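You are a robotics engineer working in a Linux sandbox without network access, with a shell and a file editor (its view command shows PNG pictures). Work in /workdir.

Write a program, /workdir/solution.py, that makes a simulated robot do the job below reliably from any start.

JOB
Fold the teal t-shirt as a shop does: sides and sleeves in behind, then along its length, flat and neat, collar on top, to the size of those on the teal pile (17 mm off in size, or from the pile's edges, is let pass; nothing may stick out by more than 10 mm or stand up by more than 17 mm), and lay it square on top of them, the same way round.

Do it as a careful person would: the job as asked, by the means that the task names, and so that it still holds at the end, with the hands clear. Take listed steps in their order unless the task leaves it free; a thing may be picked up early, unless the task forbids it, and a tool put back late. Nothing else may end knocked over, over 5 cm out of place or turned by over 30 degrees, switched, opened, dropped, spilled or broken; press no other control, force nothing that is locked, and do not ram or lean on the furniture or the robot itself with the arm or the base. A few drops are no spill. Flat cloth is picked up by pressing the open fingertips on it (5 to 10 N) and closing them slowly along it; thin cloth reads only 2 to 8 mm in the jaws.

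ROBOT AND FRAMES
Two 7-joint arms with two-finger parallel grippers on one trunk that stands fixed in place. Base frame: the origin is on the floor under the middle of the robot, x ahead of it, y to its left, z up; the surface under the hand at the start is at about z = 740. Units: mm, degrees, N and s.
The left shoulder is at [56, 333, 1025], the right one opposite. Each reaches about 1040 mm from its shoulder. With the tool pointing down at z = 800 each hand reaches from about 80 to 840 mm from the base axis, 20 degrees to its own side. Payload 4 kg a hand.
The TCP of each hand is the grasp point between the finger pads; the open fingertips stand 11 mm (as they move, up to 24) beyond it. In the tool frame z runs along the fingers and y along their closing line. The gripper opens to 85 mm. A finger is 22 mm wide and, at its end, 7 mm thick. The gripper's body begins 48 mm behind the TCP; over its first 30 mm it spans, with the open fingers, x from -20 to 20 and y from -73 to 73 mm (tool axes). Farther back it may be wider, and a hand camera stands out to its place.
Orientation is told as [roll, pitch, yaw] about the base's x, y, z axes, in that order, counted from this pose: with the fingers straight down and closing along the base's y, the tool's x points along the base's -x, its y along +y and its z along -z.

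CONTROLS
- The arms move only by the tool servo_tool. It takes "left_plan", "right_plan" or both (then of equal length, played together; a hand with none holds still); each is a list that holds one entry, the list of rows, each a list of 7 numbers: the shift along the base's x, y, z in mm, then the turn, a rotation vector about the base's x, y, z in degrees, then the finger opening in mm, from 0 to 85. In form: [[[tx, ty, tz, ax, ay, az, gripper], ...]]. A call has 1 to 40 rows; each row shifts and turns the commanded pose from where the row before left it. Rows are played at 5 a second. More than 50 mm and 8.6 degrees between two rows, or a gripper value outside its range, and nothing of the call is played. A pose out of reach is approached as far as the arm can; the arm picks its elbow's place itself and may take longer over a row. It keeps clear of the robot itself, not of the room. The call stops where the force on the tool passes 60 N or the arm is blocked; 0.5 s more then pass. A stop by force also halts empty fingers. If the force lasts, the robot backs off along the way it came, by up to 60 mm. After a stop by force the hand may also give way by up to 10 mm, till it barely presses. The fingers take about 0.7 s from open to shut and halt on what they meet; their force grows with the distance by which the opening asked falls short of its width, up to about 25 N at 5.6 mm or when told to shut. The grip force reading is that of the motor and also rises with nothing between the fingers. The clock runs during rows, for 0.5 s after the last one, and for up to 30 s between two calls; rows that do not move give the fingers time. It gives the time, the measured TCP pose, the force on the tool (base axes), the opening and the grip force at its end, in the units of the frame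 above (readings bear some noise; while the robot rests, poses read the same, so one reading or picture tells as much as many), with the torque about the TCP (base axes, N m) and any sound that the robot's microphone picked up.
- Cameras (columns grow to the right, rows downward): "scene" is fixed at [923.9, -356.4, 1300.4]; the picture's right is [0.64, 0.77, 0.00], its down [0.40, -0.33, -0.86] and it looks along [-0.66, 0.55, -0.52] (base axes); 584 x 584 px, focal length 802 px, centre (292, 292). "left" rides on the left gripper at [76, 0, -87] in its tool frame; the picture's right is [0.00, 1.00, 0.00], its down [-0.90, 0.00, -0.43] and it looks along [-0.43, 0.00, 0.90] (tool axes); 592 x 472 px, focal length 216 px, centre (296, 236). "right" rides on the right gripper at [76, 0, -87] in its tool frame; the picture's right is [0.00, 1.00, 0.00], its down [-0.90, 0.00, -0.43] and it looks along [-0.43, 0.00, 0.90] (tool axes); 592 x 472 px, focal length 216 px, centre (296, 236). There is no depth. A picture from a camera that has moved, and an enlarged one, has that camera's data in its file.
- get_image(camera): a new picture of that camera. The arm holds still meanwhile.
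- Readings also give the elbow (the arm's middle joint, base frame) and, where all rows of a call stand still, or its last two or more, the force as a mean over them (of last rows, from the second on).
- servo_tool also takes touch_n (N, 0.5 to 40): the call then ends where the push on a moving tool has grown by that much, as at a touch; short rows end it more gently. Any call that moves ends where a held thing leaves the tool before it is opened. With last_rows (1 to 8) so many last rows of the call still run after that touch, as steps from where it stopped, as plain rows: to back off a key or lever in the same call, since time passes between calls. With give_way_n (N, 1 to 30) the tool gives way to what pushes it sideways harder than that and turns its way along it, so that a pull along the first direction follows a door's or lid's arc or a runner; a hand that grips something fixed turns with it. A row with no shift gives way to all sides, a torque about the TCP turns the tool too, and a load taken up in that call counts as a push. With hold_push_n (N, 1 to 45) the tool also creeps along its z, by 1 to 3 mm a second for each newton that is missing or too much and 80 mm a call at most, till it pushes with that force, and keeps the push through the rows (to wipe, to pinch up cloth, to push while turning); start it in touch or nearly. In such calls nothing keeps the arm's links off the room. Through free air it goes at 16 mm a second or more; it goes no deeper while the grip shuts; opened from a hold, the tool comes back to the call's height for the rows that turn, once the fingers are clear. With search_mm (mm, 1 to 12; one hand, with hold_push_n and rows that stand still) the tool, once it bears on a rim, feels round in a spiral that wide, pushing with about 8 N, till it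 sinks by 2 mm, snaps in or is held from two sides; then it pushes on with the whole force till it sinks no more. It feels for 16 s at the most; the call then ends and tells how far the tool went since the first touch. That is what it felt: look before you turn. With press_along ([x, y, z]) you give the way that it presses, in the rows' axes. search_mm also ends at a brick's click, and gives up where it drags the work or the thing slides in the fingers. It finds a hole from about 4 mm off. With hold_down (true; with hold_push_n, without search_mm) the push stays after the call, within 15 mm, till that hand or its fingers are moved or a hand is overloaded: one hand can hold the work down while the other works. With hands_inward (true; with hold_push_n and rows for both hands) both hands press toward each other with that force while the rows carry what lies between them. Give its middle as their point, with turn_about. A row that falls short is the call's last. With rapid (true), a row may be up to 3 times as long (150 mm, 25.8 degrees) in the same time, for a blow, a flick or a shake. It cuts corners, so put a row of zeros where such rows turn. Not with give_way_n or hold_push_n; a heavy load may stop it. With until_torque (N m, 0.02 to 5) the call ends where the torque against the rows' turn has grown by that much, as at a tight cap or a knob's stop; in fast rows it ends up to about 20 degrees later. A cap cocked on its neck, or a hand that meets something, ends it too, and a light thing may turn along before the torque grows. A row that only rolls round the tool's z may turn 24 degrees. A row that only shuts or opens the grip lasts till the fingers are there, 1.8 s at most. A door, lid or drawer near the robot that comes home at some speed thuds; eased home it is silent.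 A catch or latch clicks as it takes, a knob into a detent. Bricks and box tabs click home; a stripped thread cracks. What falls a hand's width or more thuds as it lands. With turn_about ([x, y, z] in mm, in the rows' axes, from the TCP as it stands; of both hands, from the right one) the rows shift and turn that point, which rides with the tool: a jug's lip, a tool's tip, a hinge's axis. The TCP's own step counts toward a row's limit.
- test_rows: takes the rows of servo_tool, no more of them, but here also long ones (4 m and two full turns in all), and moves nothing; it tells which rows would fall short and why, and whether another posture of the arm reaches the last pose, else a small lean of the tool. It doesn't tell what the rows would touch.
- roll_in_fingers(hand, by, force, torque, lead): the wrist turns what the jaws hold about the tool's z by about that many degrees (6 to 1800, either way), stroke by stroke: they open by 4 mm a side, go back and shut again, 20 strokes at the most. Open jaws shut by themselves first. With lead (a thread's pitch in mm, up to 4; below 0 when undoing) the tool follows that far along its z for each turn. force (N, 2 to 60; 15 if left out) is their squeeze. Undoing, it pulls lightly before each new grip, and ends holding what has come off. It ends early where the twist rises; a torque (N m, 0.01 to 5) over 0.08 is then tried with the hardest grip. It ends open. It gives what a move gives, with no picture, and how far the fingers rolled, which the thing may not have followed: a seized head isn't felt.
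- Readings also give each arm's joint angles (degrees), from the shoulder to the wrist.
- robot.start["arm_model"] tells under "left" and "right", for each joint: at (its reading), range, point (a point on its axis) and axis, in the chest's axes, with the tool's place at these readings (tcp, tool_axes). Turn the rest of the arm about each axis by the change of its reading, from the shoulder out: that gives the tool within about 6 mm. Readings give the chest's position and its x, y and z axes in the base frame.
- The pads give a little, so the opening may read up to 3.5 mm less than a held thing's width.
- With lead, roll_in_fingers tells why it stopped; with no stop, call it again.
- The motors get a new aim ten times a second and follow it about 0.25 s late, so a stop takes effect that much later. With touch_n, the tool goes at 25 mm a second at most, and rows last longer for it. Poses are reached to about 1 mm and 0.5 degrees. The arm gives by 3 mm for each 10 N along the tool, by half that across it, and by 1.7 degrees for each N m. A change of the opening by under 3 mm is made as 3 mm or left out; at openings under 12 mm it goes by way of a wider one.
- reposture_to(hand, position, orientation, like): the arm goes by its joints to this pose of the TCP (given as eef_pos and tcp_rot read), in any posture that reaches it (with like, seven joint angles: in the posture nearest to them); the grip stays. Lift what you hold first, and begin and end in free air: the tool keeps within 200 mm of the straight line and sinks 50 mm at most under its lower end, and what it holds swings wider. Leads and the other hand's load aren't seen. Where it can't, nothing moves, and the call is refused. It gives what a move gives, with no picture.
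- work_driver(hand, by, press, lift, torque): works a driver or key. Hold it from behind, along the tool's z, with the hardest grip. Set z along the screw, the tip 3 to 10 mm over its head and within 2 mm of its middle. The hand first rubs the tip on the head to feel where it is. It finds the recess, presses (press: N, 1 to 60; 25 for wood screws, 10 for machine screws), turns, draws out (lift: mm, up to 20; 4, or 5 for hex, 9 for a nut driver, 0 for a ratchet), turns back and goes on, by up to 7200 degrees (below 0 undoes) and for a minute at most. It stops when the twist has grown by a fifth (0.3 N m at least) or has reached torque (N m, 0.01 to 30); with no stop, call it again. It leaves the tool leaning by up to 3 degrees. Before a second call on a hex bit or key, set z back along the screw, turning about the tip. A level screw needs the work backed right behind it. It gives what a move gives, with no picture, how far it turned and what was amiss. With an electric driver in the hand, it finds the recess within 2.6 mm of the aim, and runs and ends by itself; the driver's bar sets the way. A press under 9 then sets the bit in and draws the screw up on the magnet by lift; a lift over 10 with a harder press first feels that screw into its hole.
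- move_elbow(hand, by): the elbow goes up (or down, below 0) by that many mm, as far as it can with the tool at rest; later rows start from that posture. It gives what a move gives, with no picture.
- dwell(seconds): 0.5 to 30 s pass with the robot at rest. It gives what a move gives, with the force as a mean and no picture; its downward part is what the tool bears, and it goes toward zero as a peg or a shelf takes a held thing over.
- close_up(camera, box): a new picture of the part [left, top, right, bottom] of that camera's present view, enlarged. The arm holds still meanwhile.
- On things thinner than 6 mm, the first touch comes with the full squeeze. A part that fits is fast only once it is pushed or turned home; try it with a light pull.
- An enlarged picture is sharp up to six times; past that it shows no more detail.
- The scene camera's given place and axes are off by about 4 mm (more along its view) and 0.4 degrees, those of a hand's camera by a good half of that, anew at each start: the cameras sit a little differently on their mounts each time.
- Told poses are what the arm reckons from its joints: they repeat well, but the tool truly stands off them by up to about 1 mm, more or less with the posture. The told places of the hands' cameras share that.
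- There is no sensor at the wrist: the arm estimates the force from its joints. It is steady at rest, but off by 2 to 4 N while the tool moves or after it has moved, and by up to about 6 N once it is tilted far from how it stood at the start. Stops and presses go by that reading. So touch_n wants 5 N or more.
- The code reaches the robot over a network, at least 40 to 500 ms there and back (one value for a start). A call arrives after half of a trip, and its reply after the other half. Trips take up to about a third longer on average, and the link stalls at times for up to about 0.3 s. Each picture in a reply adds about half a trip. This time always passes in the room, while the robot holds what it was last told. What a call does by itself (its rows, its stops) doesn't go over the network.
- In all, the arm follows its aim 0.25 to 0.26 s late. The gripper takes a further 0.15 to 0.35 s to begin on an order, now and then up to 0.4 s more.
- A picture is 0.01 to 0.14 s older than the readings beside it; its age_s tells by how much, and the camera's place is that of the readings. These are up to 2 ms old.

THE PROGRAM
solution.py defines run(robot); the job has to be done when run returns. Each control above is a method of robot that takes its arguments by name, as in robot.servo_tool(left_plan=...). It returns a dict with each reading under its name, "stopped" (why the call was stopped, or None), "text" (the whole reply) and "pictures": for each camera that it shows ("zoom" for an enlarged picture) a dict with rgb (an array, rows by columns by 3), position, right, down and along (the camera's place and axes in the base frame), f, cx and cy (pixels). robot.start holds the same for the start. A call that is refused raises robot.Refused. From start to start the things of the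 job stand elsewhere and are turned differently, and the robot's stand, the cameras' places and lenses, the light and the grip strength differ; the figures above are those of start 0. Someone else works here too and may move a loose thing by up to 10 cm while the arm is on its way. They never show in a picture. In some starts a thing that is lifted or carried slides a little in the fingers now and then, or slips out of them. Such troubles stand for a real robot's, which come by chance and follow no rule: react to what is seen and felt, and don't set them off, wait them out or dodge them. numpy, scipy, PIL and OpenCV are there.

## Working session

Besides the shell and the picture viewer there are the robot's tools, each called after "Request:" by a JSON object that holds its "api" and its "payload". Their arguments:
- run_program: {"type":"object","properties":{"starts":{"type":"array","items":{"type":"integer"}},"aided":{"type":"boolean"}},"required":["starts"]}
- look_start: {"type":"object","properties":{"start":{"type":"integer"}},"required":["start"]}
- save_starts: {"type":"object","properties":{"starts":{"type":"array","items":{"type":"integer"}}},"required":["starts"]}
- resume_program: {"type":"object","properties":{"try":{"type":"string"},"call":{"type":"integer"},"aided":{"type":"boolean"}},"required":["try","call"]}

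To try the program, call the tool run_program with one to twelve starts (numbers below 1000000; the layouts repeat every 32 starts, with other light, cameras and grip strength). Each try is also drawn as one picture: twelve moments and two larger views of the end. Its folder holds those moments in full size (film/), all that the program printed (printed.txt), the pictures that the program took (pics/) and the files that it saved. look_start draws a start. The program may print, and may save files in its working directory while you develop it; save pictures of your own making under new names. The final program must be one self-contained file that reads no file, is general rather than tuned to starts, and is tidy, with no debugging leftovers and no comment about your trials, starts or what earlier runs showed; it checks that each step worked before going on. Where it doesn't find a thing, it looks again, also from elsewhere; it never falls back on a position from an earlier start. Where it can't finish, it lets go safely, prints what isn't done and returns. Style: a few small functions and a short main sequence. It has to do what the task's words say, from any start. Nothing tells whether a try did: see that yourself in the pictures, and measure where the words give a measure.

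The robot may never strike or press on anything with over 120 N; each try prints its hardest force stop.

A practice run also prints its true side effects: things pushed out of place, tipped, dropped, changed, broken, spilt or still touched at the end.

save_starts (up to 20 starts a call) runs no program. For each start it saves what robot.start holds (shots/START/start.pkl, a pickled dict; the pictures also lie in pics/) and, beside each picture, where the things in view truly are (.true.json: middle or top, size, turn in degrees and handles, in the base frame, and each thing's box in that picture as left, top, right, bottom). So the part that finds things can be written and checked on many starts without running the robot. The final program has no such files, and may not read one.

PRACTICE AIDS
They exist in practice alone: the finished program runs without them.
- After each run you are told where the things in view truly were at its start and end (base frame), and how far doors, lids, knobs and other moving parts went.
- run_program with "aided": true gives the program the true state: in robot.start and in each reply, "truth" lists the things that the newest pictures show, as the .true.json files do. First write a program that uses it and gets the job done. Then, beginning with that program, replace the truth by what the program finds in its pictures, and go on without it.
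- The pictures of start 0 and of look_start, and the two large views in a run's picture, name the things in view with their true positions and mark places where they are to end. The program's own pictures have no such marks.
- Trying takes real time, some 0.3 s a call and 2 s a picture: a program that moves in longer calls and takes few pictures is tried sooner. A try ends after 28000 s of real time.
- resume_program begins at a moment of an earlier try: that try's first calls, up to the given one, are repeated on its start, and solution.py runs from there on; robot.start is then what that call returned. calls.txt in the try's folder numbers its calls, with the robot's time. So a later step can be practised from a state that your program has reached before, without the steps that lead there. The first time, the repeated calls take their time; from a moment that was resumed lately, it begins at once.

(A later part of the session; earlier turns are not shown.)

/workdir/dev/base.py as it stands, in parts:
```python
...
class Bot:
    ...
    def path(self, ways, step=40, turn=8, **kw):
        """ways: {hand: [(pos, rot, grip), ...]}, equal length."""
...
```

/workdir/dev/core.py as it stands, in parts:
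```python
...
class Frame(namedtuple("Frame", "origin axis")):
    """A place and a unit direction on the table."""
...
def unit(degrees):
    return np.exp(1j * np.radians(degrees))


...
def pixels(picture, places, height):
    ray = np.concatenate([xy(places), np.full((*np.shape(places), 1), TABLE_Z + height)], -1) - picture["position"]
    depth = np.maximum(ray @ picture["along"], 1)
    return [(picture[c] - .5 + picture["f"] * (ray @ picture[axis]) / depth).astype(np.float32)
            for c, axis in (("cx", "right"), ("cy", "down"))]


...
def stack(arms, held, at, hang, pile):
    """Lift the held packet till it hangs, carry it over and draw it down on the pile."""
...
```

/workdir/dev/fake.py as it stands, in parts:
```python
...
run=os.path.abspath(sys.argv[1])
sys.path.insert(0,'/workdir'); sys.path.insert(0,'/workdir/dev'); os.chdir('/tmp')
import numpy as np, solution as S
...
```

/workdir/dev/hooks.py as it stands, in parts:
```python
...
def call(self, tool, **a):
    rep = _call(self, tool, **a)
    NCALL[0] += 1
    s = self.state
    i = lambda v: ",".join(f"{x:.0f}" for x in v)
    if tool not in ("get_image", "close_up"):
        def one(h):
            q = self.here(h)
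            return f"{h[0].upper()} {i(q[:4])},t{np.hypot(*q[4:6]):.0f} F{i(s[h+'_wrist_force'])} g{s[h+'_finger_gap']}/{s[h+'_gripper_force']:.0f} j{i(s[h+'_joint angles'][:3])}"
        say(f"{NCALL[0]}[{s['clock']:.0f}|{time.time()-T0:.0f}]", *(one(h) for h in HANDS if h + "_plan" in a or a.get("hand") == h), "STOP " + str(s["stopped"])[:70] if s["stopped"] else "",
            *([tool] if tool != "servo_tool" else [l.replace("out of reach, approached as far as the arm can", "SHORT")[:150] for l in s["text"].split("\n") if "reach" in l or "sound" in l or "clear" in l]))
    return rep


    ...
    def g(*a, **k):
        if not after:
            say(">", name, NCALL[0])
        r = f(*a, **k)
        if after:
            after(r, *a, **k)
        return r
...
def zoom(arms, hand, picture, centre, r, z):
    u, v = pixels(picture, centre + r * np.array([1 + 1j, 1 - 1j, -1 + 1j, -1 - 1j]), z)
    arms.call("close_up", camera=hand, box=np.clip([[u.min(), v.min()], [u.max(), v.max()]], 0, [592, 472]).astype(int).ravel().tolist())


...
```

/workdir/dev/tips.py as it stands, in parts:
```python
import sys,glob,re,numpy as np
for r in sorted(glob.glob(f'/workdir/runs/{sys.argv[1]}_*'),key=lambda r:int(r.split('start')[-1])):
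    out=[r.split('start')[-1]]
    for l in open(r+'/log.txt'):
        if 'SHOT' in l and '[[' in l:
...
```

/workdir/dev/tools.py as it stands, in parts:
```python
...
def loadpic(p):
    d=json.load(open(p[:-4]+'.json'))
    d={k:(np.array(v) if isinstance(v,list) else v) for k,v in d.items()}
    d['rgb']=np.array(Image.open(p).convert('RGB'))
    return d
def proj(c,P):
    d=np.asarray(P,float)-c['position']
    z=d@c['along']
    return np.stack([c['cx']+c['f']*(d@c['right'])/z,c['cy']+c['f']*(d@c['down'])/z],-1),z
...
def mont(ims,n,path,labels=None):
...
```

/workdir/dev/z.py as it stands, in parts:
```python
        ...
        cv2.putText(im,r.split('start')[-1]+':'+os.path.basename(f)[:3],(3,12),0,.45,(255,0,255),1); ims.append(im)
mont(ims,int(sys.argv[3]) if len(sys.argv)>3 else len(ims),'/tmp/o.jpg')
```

Request:
{"api": "run_program", "payload": {"starts": [36,37,42,44,45,47,50,51,54,58,59,60], "aided": true}}

```text
start 36: the program ran to its end; ended at 206 s after 80 calls; force stops 0; side effects: none; picture: runs/027_start36/film.png
truly, at the start (base frame, mm): teal t-shirt middle [407.0, 77.0, 764.0], its own corners (two of the hem, then the upper outer ends) [[395.0, 106.0, 741.0], [386.0, 82.0, 741.0], [436.0, 32.0, 741.0], [324.0, 82.0, 747.0]], the middle of its top edge [467.0, 86.0, 750.0], 24% lying open; folded teal t-shirt middle [464.0, -221.0, 792.0], turned -67.0 degrees; folded teal t-shirt middle [467.0, -219.0, 771.0], turned -65.0 degrees; folded teal t-shirt middle [465.0, -225.0, 750.0], turned -68.0 degrees
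truly, at the end (base frame, mm): teal t-shirt middle [720.0, 175.0, 765.0], its own corners (two of the hem, then the upper outer ends) [[765.0, 49.0, 756.0], [742.0, 240.0, 795.0], [756.0, 237.0, 741.0], [649.0, 59.0, 744.0]], the middle of its top edge [666.0, 249.0, 742.0], 25% lying open; folded teal t-shirt middle [464.0, -221.0, 792.0], turned -67.0 degrees; folded teal t-shirt middle [467.0, -219.0, 771.0], turned -65.0 degrees; folded teal t-shirt middle [465.0, -225.0, 750.0], turned -68.0 degrees
Not done: the shirt does not lie flat

start 37: the program ran to its end; ended at 300 s after 125 calls; force stops 0; side effects: none; picture: runs/027_start37/film.png
truly, at the start (base frame, mm): teal t-shirt middle [527.0, -171.0, 764.0], its own corners (two of the hem, then the upper outer ends) [[512.0, -144.0, 741.0], [506.0, -168.0, 741.0], [561.0, -213.0, 741.0], [444.0, -176.0, 747.0]], the middle of its top edge [585.0, -155.0, 750.0], 23% lying open; folded teal t-shirt middle [552.0, -578.0, 792.0], turned -70.0 degrees; folded teal t-shirt middle [555.0, -573.0, 771.0], turned -69.0 degrees; folded teal t-shirt middle [553.0, -579.0, 750.0], turned -71.0 degrees
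truly, at the end (base frame, mm): teal t-shirt middle [549.0, -592.0, 815.0], its own corners (two of the hem, then the upper outer ends) [[623.0, -558.0, 812.0], [624.0, -600.0, 811.0], [551.0, -549.0, 816.0], [554.0, -607.0, 817.0]], the middle of its top edge [647.0, -532.0, 807.0], 27% lying open; folded teal t-shirt middle [548.0, -585.0, 792.0], turned -70.0 degrees; folded teal t-shirt middle [552.0, -583.0, 771.0], turned -69.0 degrees; folded teal t-shirt middle [549.0, -585.0, 750.0], turned -69.0 degrees

start 42: the program ran to its end; ended at 315 s after 147 calls; force stops 0; side effects: none; picture: runs/027_start42/film.png
truly, at the start (base frame, mm): teal t-shirt middle [616.0, 77.0, 764.0], its own corners (two of the hem, then the upper outer ends) [[607.0, 106.0, 741.0], [596.0, 83.0, 741.0], [641.0, 28.0, 741.0], [534.0, 89.0, 747.0]], the middle of its top edge [676.0, 79.0, 750.0], 23% lying open; folded teal t-shirt middle [642.0, -292.0, 792.0], turned -59.0 degrees; folded teal t-shirt middle [643.0, -290.0, 771.0], turned -58.0 degrees; folded teal t-shirt middle [642.0, -298.0, 750.0], turned -61.0 degrees
truly, at the end (base frame, mm): teal t-shirt middle [642.0, -302.0, 816.0], its own corners (two of the hem, then the upper outer ends) [[707.0, -236.0, 809.0], [724.0, -290.0, 811.0], [645.0, -240.0, 827.0], [656.0, -325.0, 808.0]], the middle of its top edge [734.0, -253.0, 804.0], 26% lying open; folded teal t-shirt middle [642.0, -292.0, 792.0], turned -59.0 degrees; folded teal t-shirt middle [643.0, -290.0, 771.0], turned -58.0 degrees; folded teal t-shirt middle [642.0, -298.0, 750.0], turned -61.0 degrees

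start 44: the program ran to its end; ended at 394 s after 146 calls; force stops 0; side effects: none; picture: runs/027_start44/film.png
truly, at the start (base frame, mm): teal t-shirt middle [501.0, -271.0, 764.0], its own corners (two of the hem, then the upper outer ends) [[498.0, -241.0, 741.0], [483.0, -261.0, 741.0], [517.0, -323.0, 741.0], [423.0, -244.0, 747.0]], the middle of its top edge [561.0, -280.0, 750.0], 24% lying open; folded teal t-shirt middle [561.0, -654.0, 792.0], turned -59.0 degrees; folded teal t-shirt middle [562.0, -651.0, 771.0], turned -58.0 degrees; folded teal t-shirt middle [561.0, -660.0, 750.0], turned -61.0 degrees
truly, at the end (base frame, mm): teal t-shirt middle [549.0, -657.0, 814.0], its own corners (two of the hem, then the upper outer ends) [[593.0, -601.0, 808.0], [660.0, -662.0, 809.0], [552.0, -706.0, 807.0], [546.0, -560.0, 818.0]], the middle of its top edge [651.0, -596.0, 804.0], 30% lying open; folded teal t-shirt middle [563.0, -656.0, 792.0], turned -58.0 degrees; folded teal t-shirt middle [566.0, -657.0, 771.0], turned -57.0 degrees; folded teal t-shirt middle [562.0, -658.0, 750.0], turned -57.0 degrees

start 45: the program ran to its end; ended at 274 s after 115 calls; force stops 0; side effects: none; picture: runs/027_start45/film.png
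truly, at the start (base frame, mm): teal t-shirt middle [537.0, -34.0, 764.0], its own corners (two of the hem, then the upper outer ends) [[531.0, -4.0, 741.0], [518.0, -26.0, 741.0], [559.0, -84.0, 741.0], [457.0, -15.0, 747.0]], the middle of its top edge [598.0, -36.0, 750.0], 23% lying open; folded teal t-shirt middle [498.0, -289.0, 792.0], turned -89.0 degrees; folded teal t-shirt middle [505.0, -283.0, 771.0], turned -88.0 degrees; folded teal t-shirt middle [498.0, -291.0, 750.0], turned -91.0 degrees
truly, at the end (base frame, mm): teal t-shirt middle [498.0, -285.0, 815.0], its own corners (two of the hem, then the upper outer ends) [[587.0, -279.0, 817.0], [588.0, -318.0, 812.0], [523.0, -247.0, 823.0], [506.0, -260.0, 813.0]], the middle of its top edge [610.0, -274.0, 811.0], 26% lying open; folded teal t-shirt middle [498.0, -289.0, 792.0], turned -89.0 degrees; folded teal t-shirt middle [505.0, -283.0, 771.0], turned -88.0 degrees; folded teal t-shirt middle [498.0, -291.0, 750.0], turned -91.0 degrees

start 47: the program ran to its end; ended at 280 s after 119 calls; force stops 0; side effects: none; picture: runs/027_start47/film.png
truly, at the start (base frame, mm): teal t-shirt middle [556.0, 79.0, 764.0], its own corners (two of the hem, then the upper outer ends) [[561.0, 109.0, 741.0], [541.0, 93.0, 741.0], [557.0, 24.0, 741.0], [488.0, 126.0, 747.0]], the middle of its top edge [611.0, 54.0, 750.0], 23% lying open; folded teal t-shirt middle [575.0, -152.0, 792.0], turned -104.0 degrees; folded teal t-shirt middle [581.0, -153.0, 771.0], turned -103.0 degrees; folded teal t-shirt middle [573.0, -156.0, 750.0], turned -106.0 degrees
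truly, at the end (base frame, mm): teal t-shirt middle [566.0, -153.0, 814.0], its own corners (two of the hem, then the upper outer ends) [[630.0, -163.0, 812.0], [638.0, -200.0, 811.0], [576.0, -122.0, 823.0], [556.0, -122.0, 818.0]], the middle of its top edge [681.0, -189.0, 804.0], 28% lying open; folded teal t-shirt middle [576.0, -151.0, 792.0], turned -104.0 degrees; folded teal t-shirt middle [581.0, -153.0, 771.0], turned -103.0 degrees; folded teal t-shirt middle [573.0, -156.0, 750.0], turned -106.0 degrees

start 50: the program ran to its end; ended at 302 s after 126 calls; force stops 0; side effects: none; picture: runs/027_start50/film.png
truly, at the start (base frame, mm): teal t-shirt middle [573.0, -210.0, 764.0], its own corners (two of the hem, then the upper outer ends) [[561.0, -181.0, 741.0], [552.0, -205.0, 741.0], [603.0, -255.0, 741.0], [490.0, -205.0, 747.0]], the middle of its top edge [633.0, -201.0, 750.0], 23% lying open; folded teal t-shirt middle [635.0, -624.0, 792.0], turned -89.0 degrees; folded teal t-shirt middle [642.0, -617.0, 771.0], turned -88.0 degrees; folded teal t-shirt middle [635.0, -626.0, 750.0], turned -90.0 degrees
truly, at the end (base frame, mm): teal t-shirt middle [629.0, -627.0, 814.0], its own corners (two of the hem, then the upper outer ends) [[714.0, -583.0, 811.0], [709.0, -654.0, 811.0], [604.0, -659.0, 817.0], [645.0, -611.0, 811.0]], the middle of its top edge [747.0, -618.0, 804.0], 30% lying open; folded teal t-shirt middle [638.0, -619.0, 792.0], turned -88.0 degrees; folded teal t-shirt middle [647.0, -620.0, 771.0], turned -87.0 degrees; folded teal t-shirt middle [642.0, -609.0, 750.0], turned -86.0 degrees

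start 51: the program ran to its end; ended at 275 s after 115 calls; force stops 0; side effects: none; picture: runs/027_start51/film.png
truly, at the start (base frame, mm): teal t-shirt middle [655.0, 86.0, 764.0], its own corners (two of the hem, then the upper outer ends) [[660.0, 116.0, 741.0], [640.0, 100.0, 741.0], [656.0, 31.0, 741.0], [588.0, 133.0, 747.0]], the middle of its top edge [710.0, 61.0, 750.0], 23% lying open; folded teal t-shirt middle [683.0, -206.0, 792.0], turned -77.0 degrees; folded teal t-shirt middle [689.0, -196.0, 771.0], turned -76.0 degrees; folded teal t-shirt middle [685.0, -202.0, 750.0], turned -79.0 degrees
truly, at the end (base frame, mm): teal t-shirt middle [682.0, -215.0, 815.0], its own corners (two of the hem, then the upper outer ends) [[766.0, -216.0, 813.0], [758.0, -246.0, 812.0], [698.0, -173.0, 815.0], [655.0, -245.0, 811.0]], the middle of its top edge [799.0, -206.0, 804.0], 26% lying open; folded teal t-shirt middle [698.0, -212.0, 792.0], turned -93.0 degrees; folded teal t-shirt middle [694.0, -203.0, 771.0], turned -86.0 degrees; folded teal t-shirt middle [685.0, -212.0, 750.0], turned -86.0 degrees

start 54: the program ran to its end; ended at 258 s after 115 calls; force stops 0; side effects: none; picture: runs/027_start54/film.png
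truly, at the start (base frame, mm): teal t-shirt middle [482.0, -40.0, 764.0], its own corners (two of the hem, then the upper outer ends) [[470.0, -11.0, 741.0], [461.0, -35.0, 741.0], [511.0, -85.0, 741.0], [399.0, -35.0, 747.0]], the middle of its top edge [542.0, -32.0, 750.0], 23% lying open; folded teal t-shirt middle [618.0, -333.0, 792.0], turned -94.0 degrees; folded teal t-shirt middle [624.0, -331.0, 771.0], turned -93.0 degrees; folded teal t-shirt middle [618.0, -338.0, 750.0], turned -96.0 degrees
truly, at the end (base frame, mm): teal t-shirt middle [609.0, -327.0, 814.0], its own corners (two of the hem, then the upper outer ends) [[700.0, -324.0, 812.0], [689.0, -369.0, 811.0], [612.0, -303.0, 821.0], [603.0, -322.0, 817.0]], the middle of its top edge [718.0, -327.0, 812.0], 27% lying open; folded teal t-shirt middle [619.0, -332.0, 792.0], turned -94.0 degrees; folded teal t-shirt middle [624.0, -331.0, 771.0], turned -93.0 degrees; folded teal t-shirt middle [618.0, -338.0, 750.0], turned -96.0 degrees

start 58: the program ran to its end; ended at 326 s after 136 calls; force stops 0; side effects: none; picture: runs/027_start58/film.png
truly, at the start (base frame, mm): teal t-shirt middle [626.0, 41.0, 764.0], its own corners (two of the hem, then the upper outer ends) [[629.0, 71.0, 741.0], [610.0, 54.0, 741.0], [631.0, -13.0, 741.0], [555.0, 83.0, 747.0]], the middle of its top edge [683.0, 20.0, 750.0], 24% lying open; folded teal t-shirt middle [719.0, -265.0, 792.0], turned -67.0 degrees; folded teal t-shirt middle [722.0, -263.0, 771.0], turned -66.0 degrees; folded teal t-shirt middle [720.0, -268.0, 750.0], turned -69.0 degrees
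truly, at the end (base frame, mm): teal t-shirt middle [711.0, -265.0, 815.0], its own corners (two of the hem, then the upper outer ends) [[791.0, -231.0, 812.0], [777.0, -280.0, 814.0], [735.0, -209.0, 825.0], [715.0, -219.0, 822.0]], the middle of its top edge [821.0, -246.0, 804.0], 27% lying open; folded teal t-shirt middle [723.0, -269.0, 792.0], turned -77.0 degrees; folded teal t-shirt middle [731.0, -258.0, 771.0], turned -74.0 degrees; folded teal t-shirt middle [723.0, -266.0, 750.0], turned -74.0 degrees

start 59: the program ran to its end; ended at 260 s after 112 calls; force stops 0; side effects: none; picture: runs/027_start59/film.png
truly, at the start (base frame, mm): teal t-shirt middle [472.0, 214.0, 764.0], its own corners (two of the hem, then the upper outer ends) [[460.0, 243.0, 741.0], [451.0, 219.0, 741.0], [501.0, 169.0, 741.0], [389.0, 219.0, 747.0]], the middle of its top edge [532.0, 223.0, 750.0], 23% lying open; folded teal t-shirt middle [483.0, -152.0, 792.0], turned -91.0 degrees; folded teal t-shirt middle [490.0, -147.0, 771.0], turned -90.0 degrees; folded teal t-shirt middle [483.0, -155.0, 750.0], turned -93.0 degrees
truly, at the end (base frame, mm): teal t-shirt middle [472.0, -157.0, 814.0], its own corners (two of the hem, then the upper outer ends) [[555.0, -120.0, 812.0], [545.0, -193.0, 812.0], [505.0, -118.0, 825.0], [481.0, -120.0, 813.0]], the middle of its top edge [586.0, -174.0, 804.0], 29% lying open; folded teal t-shirt middle [487.0, -149.0, 792.0], turned -92.0 degrees; folded teal t-shirt middle [491.0, -146.0, 771.0], turned -91.0 degrees; folded teal t-shirt middle [485.0, -154.0, 750.0], turned -93.0 degrees
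Not done: the shirt is not square on the pile: its edges are [ 2.  1. -7. 12.] mm off

start 60: the program ran to its end; ended at 262 s after 114 calls; force stops 0; side effects: none; picture: runs/027_start60/film.png
truly, at the start (base frame, mm): teal t-shirt middle [559.0, 70.0, 764.0], its own corners (two of the hem, then the upper outer ends) [[546.0, 97.0, 741.0], [539.0, 73.0, 741.0], [592.0, 26.0, 741.0], [477.0, 69.0, 747.0]], the middle of its top edge [618.0, 82.0, 750.0], 23% lying open; folded teal t-shirt middle [609.0, -181.0, 792.0], turned -123.0 degrees; folded teal t-shirt middle [614.0, -176.0, 771.0], turned -122.0 degrees; folded teal t-shirt middle [606.0, -179.0, 750.0], turned -125.0 degrees
truly, at the end (base frame, mm): teal t-shirt middle [600.0, -174.0, 815.0], its own corners (two of the hem, then the upper outer ends) [[672.0, -174.0, 814.0], [656.0, -252.0, 811.0], [637.0, -149.0, 820.0], [575.0, -165.0, 807.0]], the middle of its top edge [704.0, -223.0, 804.0], 26% lying open; folded teal t-shirt middle [610.0, -181.0, 792.0], turned -123.0 degrees; folded teal t-shirt middle [614.0, -176.0, 771.0], turned -122.0 degrees; folded teal t-shirt middle [606.0, -179.0, 750.0], turned -125.0 degrees
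```

```bash
cd /workdir && cat > dev/sum.py <<'EOF'
import sys,glob,re
for r in sorted(glob.glob(f'/workdir/runs/{sys.argv[1]}_*'),key=lambda r:int(r.split('start')[-1])):
    L=open(r+'/log.txt').read().split('\n')
    out=[r.split('start')[-1]]; steps=[l.split()[1] for l in L if l.startswith('>')]
    out+=[f'{k}x{steps.count(k)}' for k,n in dict(open_heap=1,spread=1,turn_in=2,push_pile=0,set_down=0,drag=2).items() if steps.count(k)!=n]
    for l in L:
        if 'STOP' in l and 'force on the tool ch' not in l and not ('held thing' in l and re.search(r' g[3-8]\d',l)): out.append('!'+l.split('[')[0]+l.split('STOP')[1][18:70])
        elif 'SHORT' in l: out.append('S'+l.split('[')[0]+':'+re.sub(r'.*\(row \d+: ','',l)[:28])
        elif l.startswith('NOTE'): out.append(l[5:70])
    print(' | '.join(out))
EOF
cat > dev/y.py <<'EOF'
# y.py <try> <size> <which> [starts]: looks of each start; which = indices into the FIND list (negative from the end) or L, F
import sys,re; sys.path.insert(0,'/workdir/dev')
from tools import *
runs=sorted(glob.glob('/workdir/runs/'+sys.argv[1]+'_*'),key=lambda r:int(r.split('start')[-1]))
if len(sys.argv)>4: runs=[r for r in runs if r.split('start')[-1] in sys.argv[4].split(',')]
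N=int(sys.argv[2]); tags=sys.argv[3].split(','); W=int(os.environ.get('W',6))
def looks(r):
    calls=[l.split() for l in open(r+'/calls.txt')]
    imgs=[int(c[0]) for c in calls if c[-1] in('get_image','close_up')]
    files=[f for f in sorted(glob.glob(r+'/pics/*.png')) if not os.path.basename(f).startswith('000')]
    return dict(zip(imgs,files))
def view(f,o,h,Z,R,N):
    c=loadpic(f); k=np.linspace(R,-R,2*N); P=o+np.exp(1j*np.radians(h))*(k[:,None]+1j*k)
    uv,_=proj(c,np.stack([P.real,P.imag,np.full(P.shape,Z)],-1))
    im=cv2.remap(c['rgb'],(uv[...,0]-.5).astype('f'),(uv[...,1]-.5).astype('f'),cv2.INTER_CUBIC)
    return cv2.resize((255*(im/255.)**.75).astype('uint8'),(N,N),interpolation=cv2.INTER_AREA)
cols=[]
for r in runs:
    F=looks(r); by={}; step='survey'; seen={}
    for l in open(r+'/log.txt'):
        w=l.split()
        if w and w[0]=='>': step=w[1]
        if w and w[0]=='FIND':
            z=int(w[5][1:]); name={12:'heap',14:'packet',53:'pile',73:'final'}.get(z,step); seen[name]=seen.get(name,0)+1
            e=(F[int(w[1])],complex(*map(float,w[3].split(','))),float(w[4][1:]),740+z,{14:150,53:150,73:150}.get(z,270))
            by[name]=by[name+str(seen[name])]=e
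        if w and w[0]=='RESULT': by[w[2]]=(F[int(w[1])],complex(*map(float,w[3].split(','))),float(w[4]),815,140)
    col=[]
    for t in tags:
        im=view(*by[t],N) if t in by else np.zeros((N,N,3),'uint8')
        if t in 'LF' and t in by:
            a,b=int(N/2-94.5*N/280),int(N/2-114.5*N/280); cv2.rectangle(im,(a,b),(N-a,N-b),(255,0,0),1)
        cv2.putText(im,r.split('start')[-1],(3,N-5),0,.45,(255,0,255),1); col.append(im)
    cols.append(col)
B=np.zeros((N,N,3),'uint8'); out=[]
if len(cols)==1: out=cols[0]
else:
    W=min(W,len(cols))
    for i in range(0,len(cols),W):
        for k in range(len(tags)): out+=[c[k] for c in cols[i:i+W]]+[B]*(W-len(cols[i:i+W]))
mont(out,W,'/tmp/o.jpg')
EOF
python3 dev/sum.py 027 | cut -c1-480; python3 dev/y.py 027 230 turn_in,F
```

```text
36 | open_heapx3 | spreadx3 | turn_inx0 | set_downx4 | dragx0 | !14(left hand): the arm was blocked; the commanded pose | TROUBLE stopped in row 1 (left hand): the arm was blocked; the co | S47:joint 4 at its end (1 is at  | S58:joint 4 at its end (1 is at  | S59:joint 4 at its end (1 is at  | S60:joint 4 at its end (1 is at  | S61:joint 4 at its end (1 is at  | S62:joint 4 at its end (1 is at  | TROUBLE a hand does not reach its place | S71:joint 4 at its end (1 is at  | S72
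37 | push_pilex2 | W 162 164 161 161 164 158 | P 222x 166 167 164 | L -102..120 75/100 81/98 86/91 max 86/100 pile-2+1 z843 | F -104..123 78/96 82/98 84/88 max 85/99 pile-6-4 z835
42 | S25:joint 4 at its end (1 is at  | S26:joint 4 at its end (1 is at  | W 164 166 164 164 167 167 | P 215x 167 173 177 | behind left | P 208x 170 176 176 | behind left | P 202x 168 179 173 | L -101..113 74/102 81/100 83/95 max 84/102 pile-3+2 z854 | F -103..114 74/100 80/101 84/97 max 85/103 pile-3+2 z839
44 | open_heapx2 | push_pilex2 | S7:the arm would meet the other | S9:the arm would meet the other | S11:the arm would meet the other | S13:the arm would meet the other | S15:the arm would meet the other | TROUBLE a hand does not reach its place | TROUBLE reposture_to was refused: it found no way there; nothing  | W 177 166 167 173 180 180 | P 222x 180 185 194 | L -111..115 82/107 90/104 97/102 max 99/107 pile+0+1 z851 | F -117..117 84/98 102/97 105/93 max 105/99 pile-0-2 z83
45 | W 155 155 152 158 164 156 | P 214x 161 164 162 | L -99..121 89/82 91/81 95/81 max 95/83 pile-3-1 z846 | F -101..122 85/77 88/81 92/81 max 92/82 pile-3-1 z840
47 | W 165 168 167 166 166 161 | P 225x 171 176 171 | L -110..114 80/96 84/95 84/94 max 85/97 pile-0+0 z847 | F -112..118 76/96 83/96 83/91 max 84/98 pile+0+2 z838
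50 | push_pilex2 | W 177 176 175 179 181 178 | P 222x 185 187 186 | L -111..114 85/112 94/110 97/97 max 97/115 pile+0-1 z843 | F -114..116 80/108 96/104 98/97 max 100/108 pile+0+3 z835
51 | S23:joint 4 at its end (1 is at  | S24:joint 4 at its end (1 is at  | W 149 156 154 156 160 157 | P 221x 164 165 161 | L -119..104 79/91 83/89 91/85 max 92/92 pile+8-1 z839 | F -120..107 77/93 83/91 91/86 max 93/95 pile+7+0 z835
54 | W 167 168 167 167 173 168 | P 223x 174 176 177 | L -108..113 93/85 99/87 99/83 max 100/87 pile-0-1 z844 | F -113..112 87/85 95/86 97/82 max 97/88 pile+1+0 z838
58 | S26:joint 4 at its end (1 is at  | S27:joint 4 at its end (1 is at  | S28:joint 4 at its end (1 is at  | S29:joint 4 at its end (1 is at  | W 169 169 165 168 169 164 | P 226x 171 175 179 | behind left | P 214x 173 180 184 | L -107..112 96/89 96/90 94/93 max 101/94 pile-3-3 z852 | F -113..116 92/83 99/85 100/89 max 104/90 pile-3-3 z838
59 | set_downx1 | W 170 171 170 173 176 176 | P 224x 180 182 183 | L -109..116 89/99 88/99 88/101 max 91/103 pile-1-0 z847 | F -119..113 80/102 82/106 86/106 max 87/109 pile+3+3 z840 | TROUBLE the shirt is not square on the pile: its edges are [ 2.  
60 | S23:joint 4 at its end (1 is at  | W 143 147 150 156 162 162 | P 225x 158 172 172 | L -112..120 83/83 88/85 94/82 max 95/85 pile-4-2 z843 | F -115..119 80/83 86/89 89/85 max 90/89 pile-3-1 z838
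```

View /tmp/o.jpg

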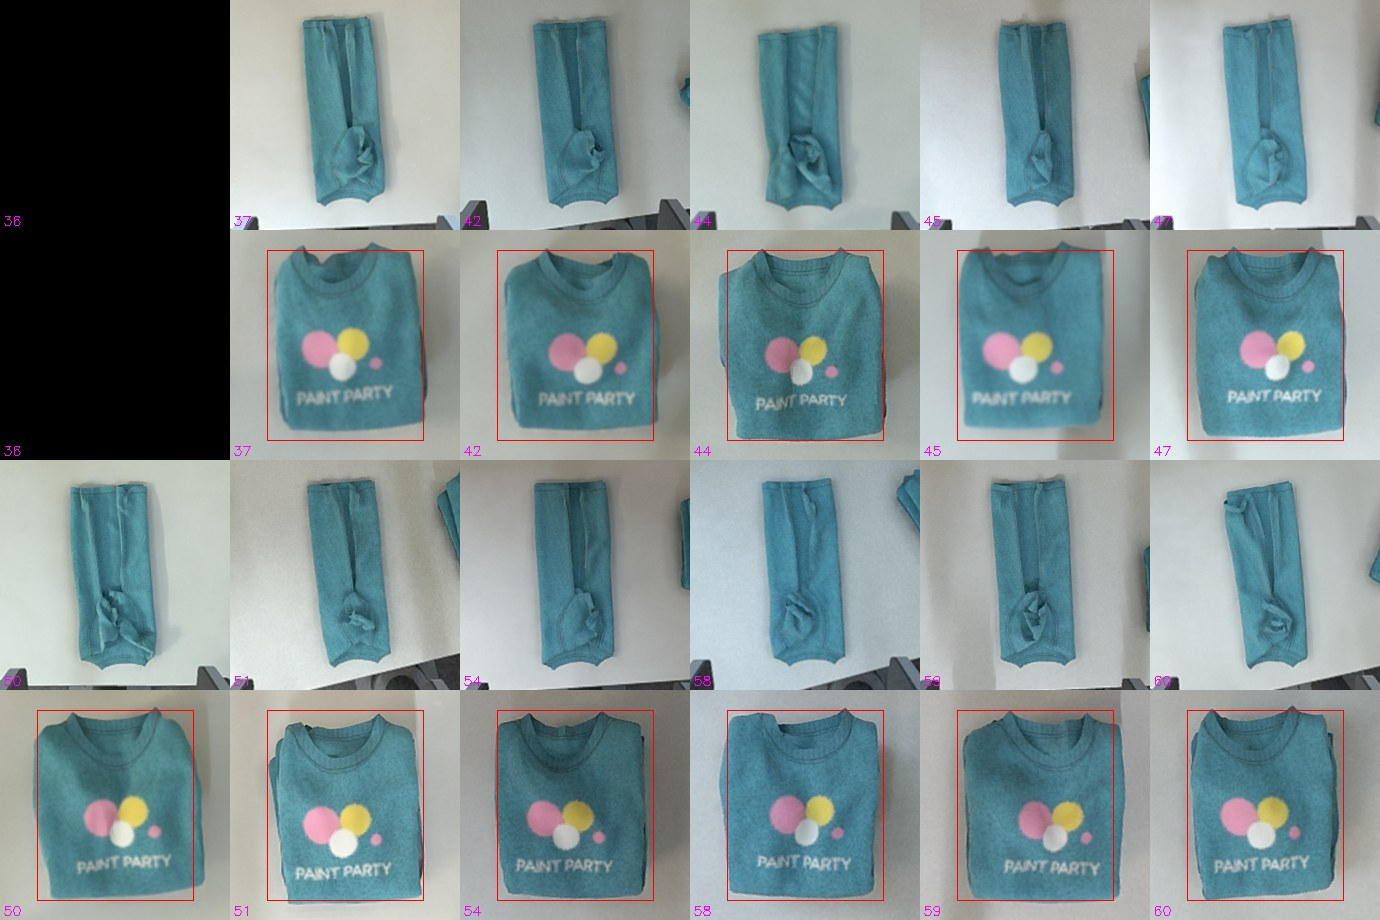

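```bash
cd /workdir && sed -n 5,26p runs/027_start36/log.txt | cut -c1-250; echo ...; grep -B2 -A2 "joint 4" runs/027_start58/log.txt | cut -c1-250; echo ...; sed -n 5,14p runs/027_start44/log.txt | cut -c1-250;  grep -A14 "reposture_to was refused" runs/027_start44/log.txt | cut -c1-200
```

```text
  FIND 6 right 460,-220 h-1 z53 face True s -120..122 t -116..115 [[395, 106, 741], [386, 82, 741], [436, 32, 741], [324, 82, 747], [467, 86, 750]] 808.0
pile 465,-220 24.7
work 293,153 -1.0
7[22|37] L 326,71,310,-1,t9 F0,0,-1 g85.3/0 j41,5,-9 R 499,-333,290,-0,t9 F-0,-1,1 g85.3/0 j-13,14,-16 
  FIND 8 left 385,70 h-1 z12 face True s -84..126 t -99..129 [[395, 106, 741], [386, 82, 741], [436, 32, 741], [324, 82, 747], [467, 86, 750]] 808.0
> open_heap 8
9[26|69] L 490,60,25,-96,t24 F0,1,0 g30.5/0 j-4,49,-35 R 402,-12,26,43,t24 F-2,0,0 g30.0/0 j46,34,5 
10[29|162] L 491,58,9,-96,t24 F-0,-0,6 g30.5/1 j-4,51,-34 R 403,-12,1,43,t24 F-2,-1,7 g30.0/0 j49,39,9 
11[35|512] L 490,58,6,-96,t24 F-0,-0,7 g2.4/15 j-3,51,-34 R 404,-12,1,43,t25 F0,-1,7 g4.9/41 j49,39,9 
12[36|576] L 490,59,15,-96,t24 F0,1,1 g2.4/15 j-4,50,-35 R 403,-13,9,43,t24 F-1,-0,-1 g4.3/41 j48,37,7 
13[40|772] L 531,221,453,-21,t26 F-0,-32,-1 g1.9/40 j-13,7,-25 R 522,71,450,20,t26 F0,30,-0 g5.9/41 j35,27,-22 
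14[42|803] L 526,195,456,-19,t28 F0,-14,-1 g1.9/41 j-14,7,-24 R 527,58,450,18,t26 F-1,9,0 g4.3/41 j34,27,-24 STOP stopped in row 1 (left hand): the arm was blocked; the commanded pose 
NOTE TROUBLE stopped in row 1 (left hand): the arm was blocked; the commanded pose is now the measured one
> set_down 14
15[44|867] L 527,198,111,-19,t28 F1,-10,-0 g1.9/40 j-13,27,-25 R 528,61,113,18,t26 F-2,10,1 g4.1/40 j37,37,-13 
16[48|968] L 513,211,219,-19,t28 F-0,0,-0 g30.0/0 j-18,13,-28 R 516,47,220,18,t25 F-1,-1,1 g30.0/0 j33,28,-19 
17[48|971] L 513,211,219,-19,t28 F-0,0,-0 g30.0/0 j-18,12,-28  move_elbow
18[49|972] L 514,209,222,-19,t28 F-2,-0,-0 g30.0/0 j-18,12,-28 R 514,55,224,18,t26 F-1,-0,1 g30.0/0 j34,28,-19 
19[52|977] L 457,149,430,-1,t9 F0,-1,0 g85.3/0 j9,13,-25 R 498,-332,291,0,t9 F0,-1,0 g85.3/0 j-14,14,-17 
  FIND 20 left 518,149 h-1 z5 face False s -36..98 t -132..98 [[520, 83, 742], [582, 103, 741], [577, 104, 819], [524, 211, 741], [523, 221, 767]] 868.0
> open_heap 20
21[56|1004] L 561,226,26,-64,t24 F0,0,0 g29.7/0 j-22,47,-33 R 497,44,26,40,t24 F-1,-0,0 g30.5/0 j35,42,-8 
...
24[73|1142] L 772,200,0,-8,t12 F0,-1,7 g2.9/26 j-0,68,-24 R 741,-72,-0,-8,t12 F-3,3,8 g2.5/26 j23,65,7 
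25[74|1187] L 771,201,6,-8,t11 F0,-1,0 g2.9/26 j-0,68,-24 R 740,-76,4,-8,t11 F-2,5,-1 g2.5/26 j23,65,7 
26[78|1239] L 769,201,262,-8,t12 F-1,-2,0 g2.9/26 j8,65,-22 R 738,-76,271,-8,t12 F-3,2,-0 g2.5/25 j20,64,8  left hand SHORT: row 7 (row 7: joint 4 at its end (1 is at the shoulder); short by 44.0 mm and 0.0 degrees) right hand SHORT: row 7 (row 7: jo
27[80|1251] L 768,201,267,-8,t12 F-1,-1,-0 g2.9/25 j8,65,-22 R 737,-76,275,-8,t12 F-2,2,-1 g2.5/26 j20,64,8  left hand SHORT: row 1 (row 1: joint 4 at its end (1 is at the shoulder); short by 39.0 mm and 1.0 degrees) right hand SHORT: row 1 (row 1: j
28[82|1270] L 759,202,300,-8,t13 F-2,-1,1 g2.9/26 j7,61,-22 R 720,-68,332,-8,t15 F-1,4,-0 g2.5/26 j22,58,21  left hand SHORT: row 2 (row 2: joint 4 at its end (1 is at the shoulder); short by 35.0 mm and 1.0 degrees)
29[84|1279] L 756,203,311,-8,t14 F-0,-2,0 g2.9/26 j7,61,-22 R 720,-68,332,-8,t15 F-2,3,-0 g2.5/26 j22,59,21  left hand SHORT: row 1 (row 1: joint 4 at its end (1 is at the shoulder); short by 24.0 mm and 0.0 degrees) right hand SHORT: row 1 (row 1: j
30[86|1301] L 684,212,449,-8,t25 F1,-0,1 g2.9/25 j-2,32,-22 R 650,-33,450,-8,t28 F-2,1,-0 g2.5/26 j40,32,25 
31[89|1321] L 686,234,449,-8,t26 F-0,-4,1 g2.9/25 j-5,32,-23 R 645,-56,449,-8,t27 F-2,4,0 g2.5/26 j38,30,25 STOP stopped in row 7 (right hand): the force on the tool changed by as muc
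...
  FIND 6 right 555,-660 h-0 z53 face True s -120..124 t -117..123 [[498, -241, 741], [483, -261, 741], [517, -323, 741], [423, -244, 747], [561, -280, 750]] 808.0
pile 562,-655 31.8
work 290,0 -0.0
7[28|48] L 418,-242,309,0,t29 F2,0,0 g85.3/0 j69,44,-2 R 498,-334,288,-0,t9 F-0,-1,-0 g85.3/0 j20,13,26  left hand SHORT: row 14 (row 14: the arm would meet the other arm; short by 19.0 mm and 1.0 degrees)
8[29|51] L 418,-242,309,0,t29 F2,0,0 g85.3/0 j69,44,-2  move_elbow
9[30|53] L 418,-242,309,0,t29 F2,0,0 g85.3/0 j69,44,-2 R 499,-333,290,-0,t9 F-1,1,1 g85.3/0 j20,13,26  left hand SHORT: row 1 (row 1: the arm would meet the other arm; short by 18.0 mm and 1.0 degrees)
10[31|54] L 418,-242,309,0,t29 F2,0,0 g85.3/0 j69,44,-2  move_elbow
11[33|56] L 418,-242,309,0,t29 F2,0,0 g85.3/0 j69,44,-2 R 499,-333,290,-0,t9 F-1,0,1 g85.3/0 j20,13,26  left hand SHORT: row 1 (row 1: the arm would meet the other arm; short by 18.0 mm and 1.0 degrees)
12[34|58] L 418,-242,309,0,t29 F2,0,0 g85.3/0 j69,44,-2  move_elbow
13[35|60] L 418,-243,309,0,t29 F2,0,0 g85.3/0 j69,45,-2 R 497,-333,290,0,t9 F-1,1,0 g85.3/0 j20,13,26  left hand SHORT: row 1 (row 1: the arm would meet the other arm; short by 17.0 mm and 1.0 degrees)
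NOTE TROUBLE reposture_to was refused: it found no way there; nothing moved
17[41|70] L 415,-140,311,0,t9 F-1,-1,0 g85.3/0 j52,37,-10 R 498,-333,291,-0,t9 F-2,-0,-1 g85.3/0 j20,13,26 
  FIND 18 left 475,-260 h-0 z12 face True s -80..123 t -111..108 [[498, -241, 741], [483, -261, 741], [517, -323, 741], [423, -244, 747], [561, -280, 750]] 808.0
> open_heap 18
19[45|89] L 446,-184,25,-54,t24 F0,-2,0 g30.0/0 j44,49,-14 R 425,-310,25,36,t18 F-0,-0,0 g30.5/0 j-22,32,-21 
20[48|174] L 446,-185,2,-55,t24 F-1,-1,7 g30.5/0 j46,51,-12 R 426,-309,9,36,t18 F-0,0,7 g30.5/0 j-26,37,-26 
21[54|442] L 447,-186,2,-55,t24 F0,-1,8 g3.2/12 j45,51,-12 R 425,-310,6,36,t18 F-2,-1,7 g2.7/8 j-27,37,-26 
22[56|492] L 446,-184,7,-54,t24 F1,-1,-3 g3.2/12 j45,50,-13 R 425,-309,15,36,t18 F-0,0,0 g2.7/8 j-24,34,-24 
23[60|664] L 530,99,450,-18,t25 F-0,-2,-1 g3.2/11 j17,12,-15 R 530,-101,451,18,t25 F-1,1,-2 g2.7/8 j23,12,-7 
24[63|740] L 530,126,450,-18,t25 F1,-4,0 g3.2/12 j14,10,-14 R 529,-126,451,18,t25 F-2,4,-1 g2.7/8 j20,10,-6 STOP stopped in row 8 (left hand): the force on the tool changed by as much
25[68|882] L 390,122,5,-18,t20 F-0,-3,2 g3.2/12 j49,35,16 R 391,-123,5,18,t21 F-1,2,-0 g2.7/9 j48,35,14 
26[72|950] L 379,127,115,-18,t20 F0,-0,-0 g30.0/0 j51,14,16 R 379,-125,114,18,t21 F-1,1,0 g29.7/0 j58,15,23 
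27[74|954] L 454,-1,430,0,t9 F0,1,2 g85.3/0 j51,25,15 R 499,-333,290,0,t9 F-0,0,-1 g85.3/0 j22,13,29 
  FIND 28 left 515,-0 h-0 z5 face True s -162..225 t -166..132 [[520, -104, 742], [540, -119, 750], [737, -96, 751], [364, 78, 741], [587, 113, 744]] 775.0
> open_heap 28
```

```bash
cd /workdir && W=7 python3 dev/y.py 027 200 heap,open_heap1,set_down1,set_down2,set_down3,set_down4,spread1 36 && cp /tmp/o.jpg /tmp/a.jpg && W=7 python3 dev/y.py 027 200 spread1,drag1,turn_in1 51,58,60,45,37,50,59 && python3 -c "
from PIL import Image
a,b=Image.open('/tmp/a.jpg'),Image.open('/tmp/o.jpg'); c=Image.new('RGB',(1400,800)); c.paste(a,(0,0)); c.paste(b,(0,200)); c.save('/tmp/o.jpg',quality=88)"
```

```text
(no output)
```

View /tmp/o.jpg

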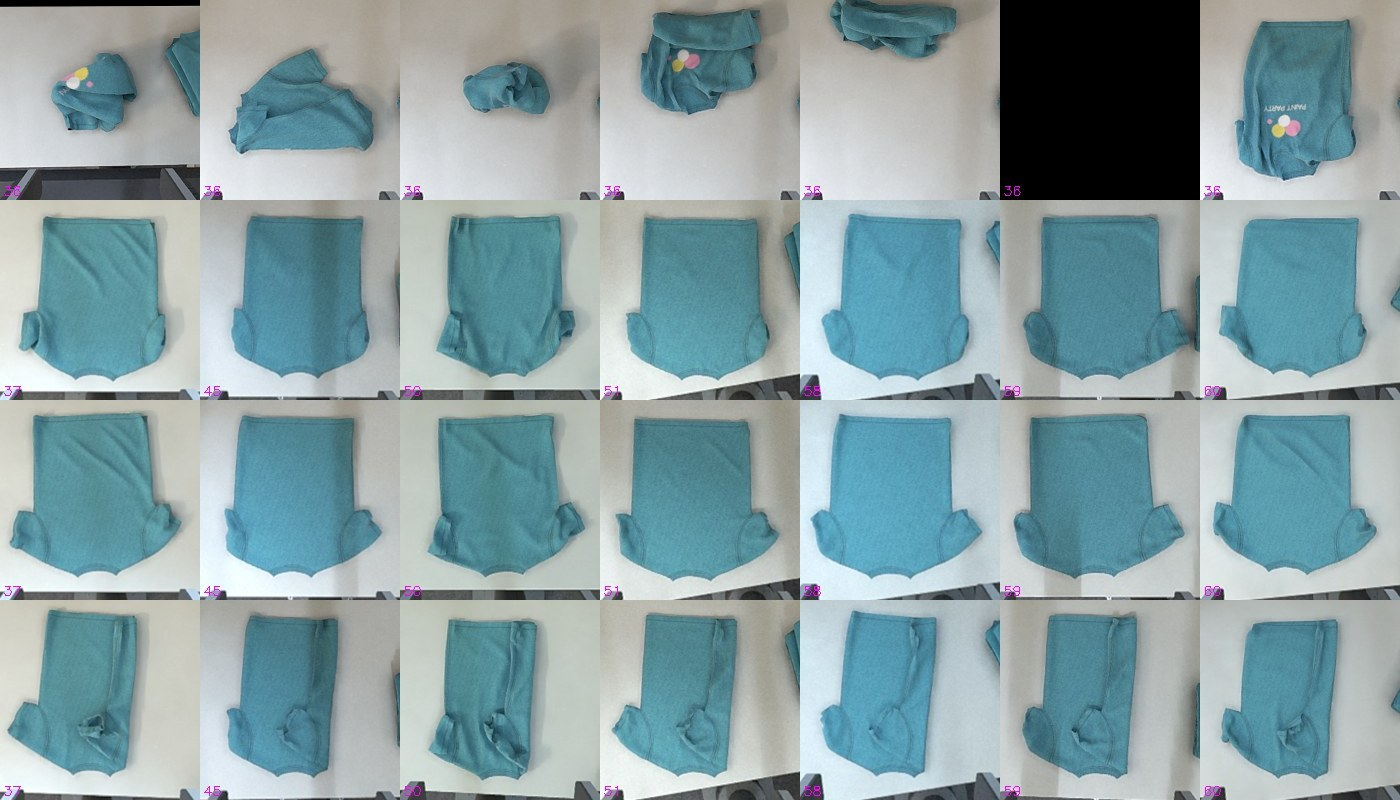

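```bash
cd /workdir && cat > dev/runs.py <<'EOF'
import sys,re; sys.path.insert(0,'/workdir/dev')
from tools import *
import core as C
def runs(p): return sorted(glob.glob('/workdir/runs/'+p+'_*'),key=lambda r:int(r.split('start')[-1]))
def num(r): return r.split('start')[-1]
def looks(r):
    imgs=[int(c[0]) for c in (l.split() for l in open(r+'/calls.txt')) if c[-1] in('get_image','close_up')]
    return dict(zip(imgs,[f for f in sorted(glob.glob(r+'/pics/*.png')) if not os.path.basename(f).startswith('000')]))
def lines(r,key): return [l.split() for l in open(r+'/log.txt') if l.split()[:1]==[key]]
def cx(w): return complex(*map(float,w.split(',')))
def gam(im,g=.7): return (255*(im/255.)**g).astype('uint8')
EOF
cat > dev/st.py <<'EOF'
# st.py <try>: height map of the finished shirt from the two zooms
from runs import *
import matplotlib
EOF
cat > dev/st.py <<'EOF'
# st.py <try> [size]: height map of the finished shirt from the two last zooms
from runs import *
def heights(a,b,fr,zs=np.arange(55,110,1.),R=130,res=1.):
    k=np.arange(R,-R,-res); P=fr(k[:,None]+1j*k); sc=[]
    def hp(c):
        g=c['rgb'].astype('f').mean(2); g=np.log(g+8); return cv2.GaussianBlur(g,(0,0),1.0)-cv2.GaussianBlur(g,(0,0),7)
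    ga,gb=hp(a),hp(b); bl=lambda x:cv2.GaussianBlur(x,(0,0),4.5/res)
    best=None
    for ds in np.arange(-1.5,1.6,.5):
        sc=[]
        for z in zs:
            A,B=(cv2.remap(g,*C.pixels(c,P+d*fr.axis,z),cv2.INTER_LINEAR) for g,c,d in((ga,a,0),(gb,b,ds)))
            sc.append(bl(A*B)/np.sqrt(bl(A*A)*bl(B*B)+1e-12))
        sc=np.array(sc); m=sc.max(0)[60:200,60:200].mean()
        if best is None or m>best[0]: best=(m,sc)
    sc=best[1]
    return zs[sc.argmax(0)],sc.max(0),cv2.remap(a['rgb'],*C.pixels(a,P,85),cv2.INTER_LINEAR)
if __name__=='__main__':
    ims=[];lab=[];N=int(sys.argv[2]) if len(sys.argv)>2 else 230
    for r in runs(sys.argv[1]):
        R=[w for w in lines(r,'RESULT') if w[2]=='F']
        if not R: continue
        fr=C.Frame(cx(R[0][3]),C.unit(float(R[0][4]))); a,b=map(loadpic,sorted(glob.glob(r+'/pics/*zoom.png'))[-2:])
        H,q,im=heights(a,b,fr); H=cv2.medianBlur(H.astype('f'),5)
        v=cv2.applyColorMap(np.clip((H-70)*255/32,0,255).astype('uint8'),cv2.COLORMAP_JET)[...,::-1].copy(); v[q<.45]=0
        inner=H[35:225,55:205][q[35:225,55:205]>.45]
        print(num(r),'q%.2f'%q[60:200,60:200].mean(),'pct 10/50/90/99',np.percentile(inner,[10,50,90,99])+740,'true top',R[0][-1])
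        ims.append(cv2.resize(v,(N,N),interpolation=cv2.INTER_NEAREST)); lab.append(num(r))
    mont(ims,6,'/tmp/o.jpg',lab)
EOF
cd dev && python3 st.py 027 && cp /tmp/o.jpg /tmp/a.jpg && python3 - <<'P'
from runs import *
ims=[];lab=[]
for r in runs('027'):
    H=lines(r,'HOVER')
    if not H or num(r) not in('37','47','54'): continue
    F=looks(r); n=int(H[0][1])
    for k in (1,2): ims.append(cv2.resize(gam(loadpic(F[n+k])['rgb'][0:472,60:532]),(230,230),interpolation=cv2.INTER_AREA)); lab.append(num(r))
mont(ims,6,'/tmp/b.jpg',lab)
a,b=Image.open('/tmp/a.jpg'),Image.open('/tmp/b.jpg'); c=Image.new('RGB',(1380,690)); c.paste(a,(0,0)); c.paste(b,(0,460)); c.save('/tmp/o.jpg',quality=88)
P
```

```text
37 q0.95 pct 10/50/90/99 [823. 827. 834. 837.] true top 835.0
42 q0.93 pct 10/50/90/99 [816. 826. 833. 839.] true top 839.0
44 q0.93 pct 10/50/90/99 [812. 823. 832. 835.] true top 837.0
45 q0.96 pct 10/50/90/99 [819. 824. 834. 839.] true top 840.0
47 q0.95 pct 10/50/90/99 [812. 820. 829. 833.] true top 838.0
50 q0.96 pct 10/50/90/99 [814. 825. 831. 834.] true top 835.0
51 q0.95 pct 10/50/90/99 [815. 823. 829. 831.] true top 835.0
54 q0.93 pct 10/50/90/99 [817. 825. 832. 837.] true top 838.0
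58 q0.91 pct 10/50/90/99 [822. 829. 839. 842.] true top 838.0
59 q0.88 pct 10/50/90/99 [816. 824. 836. 841.] true top 840.0
60 q0.92 pct 10/50/90/99 [821. 829. 837. 840.] true top 838.0
```

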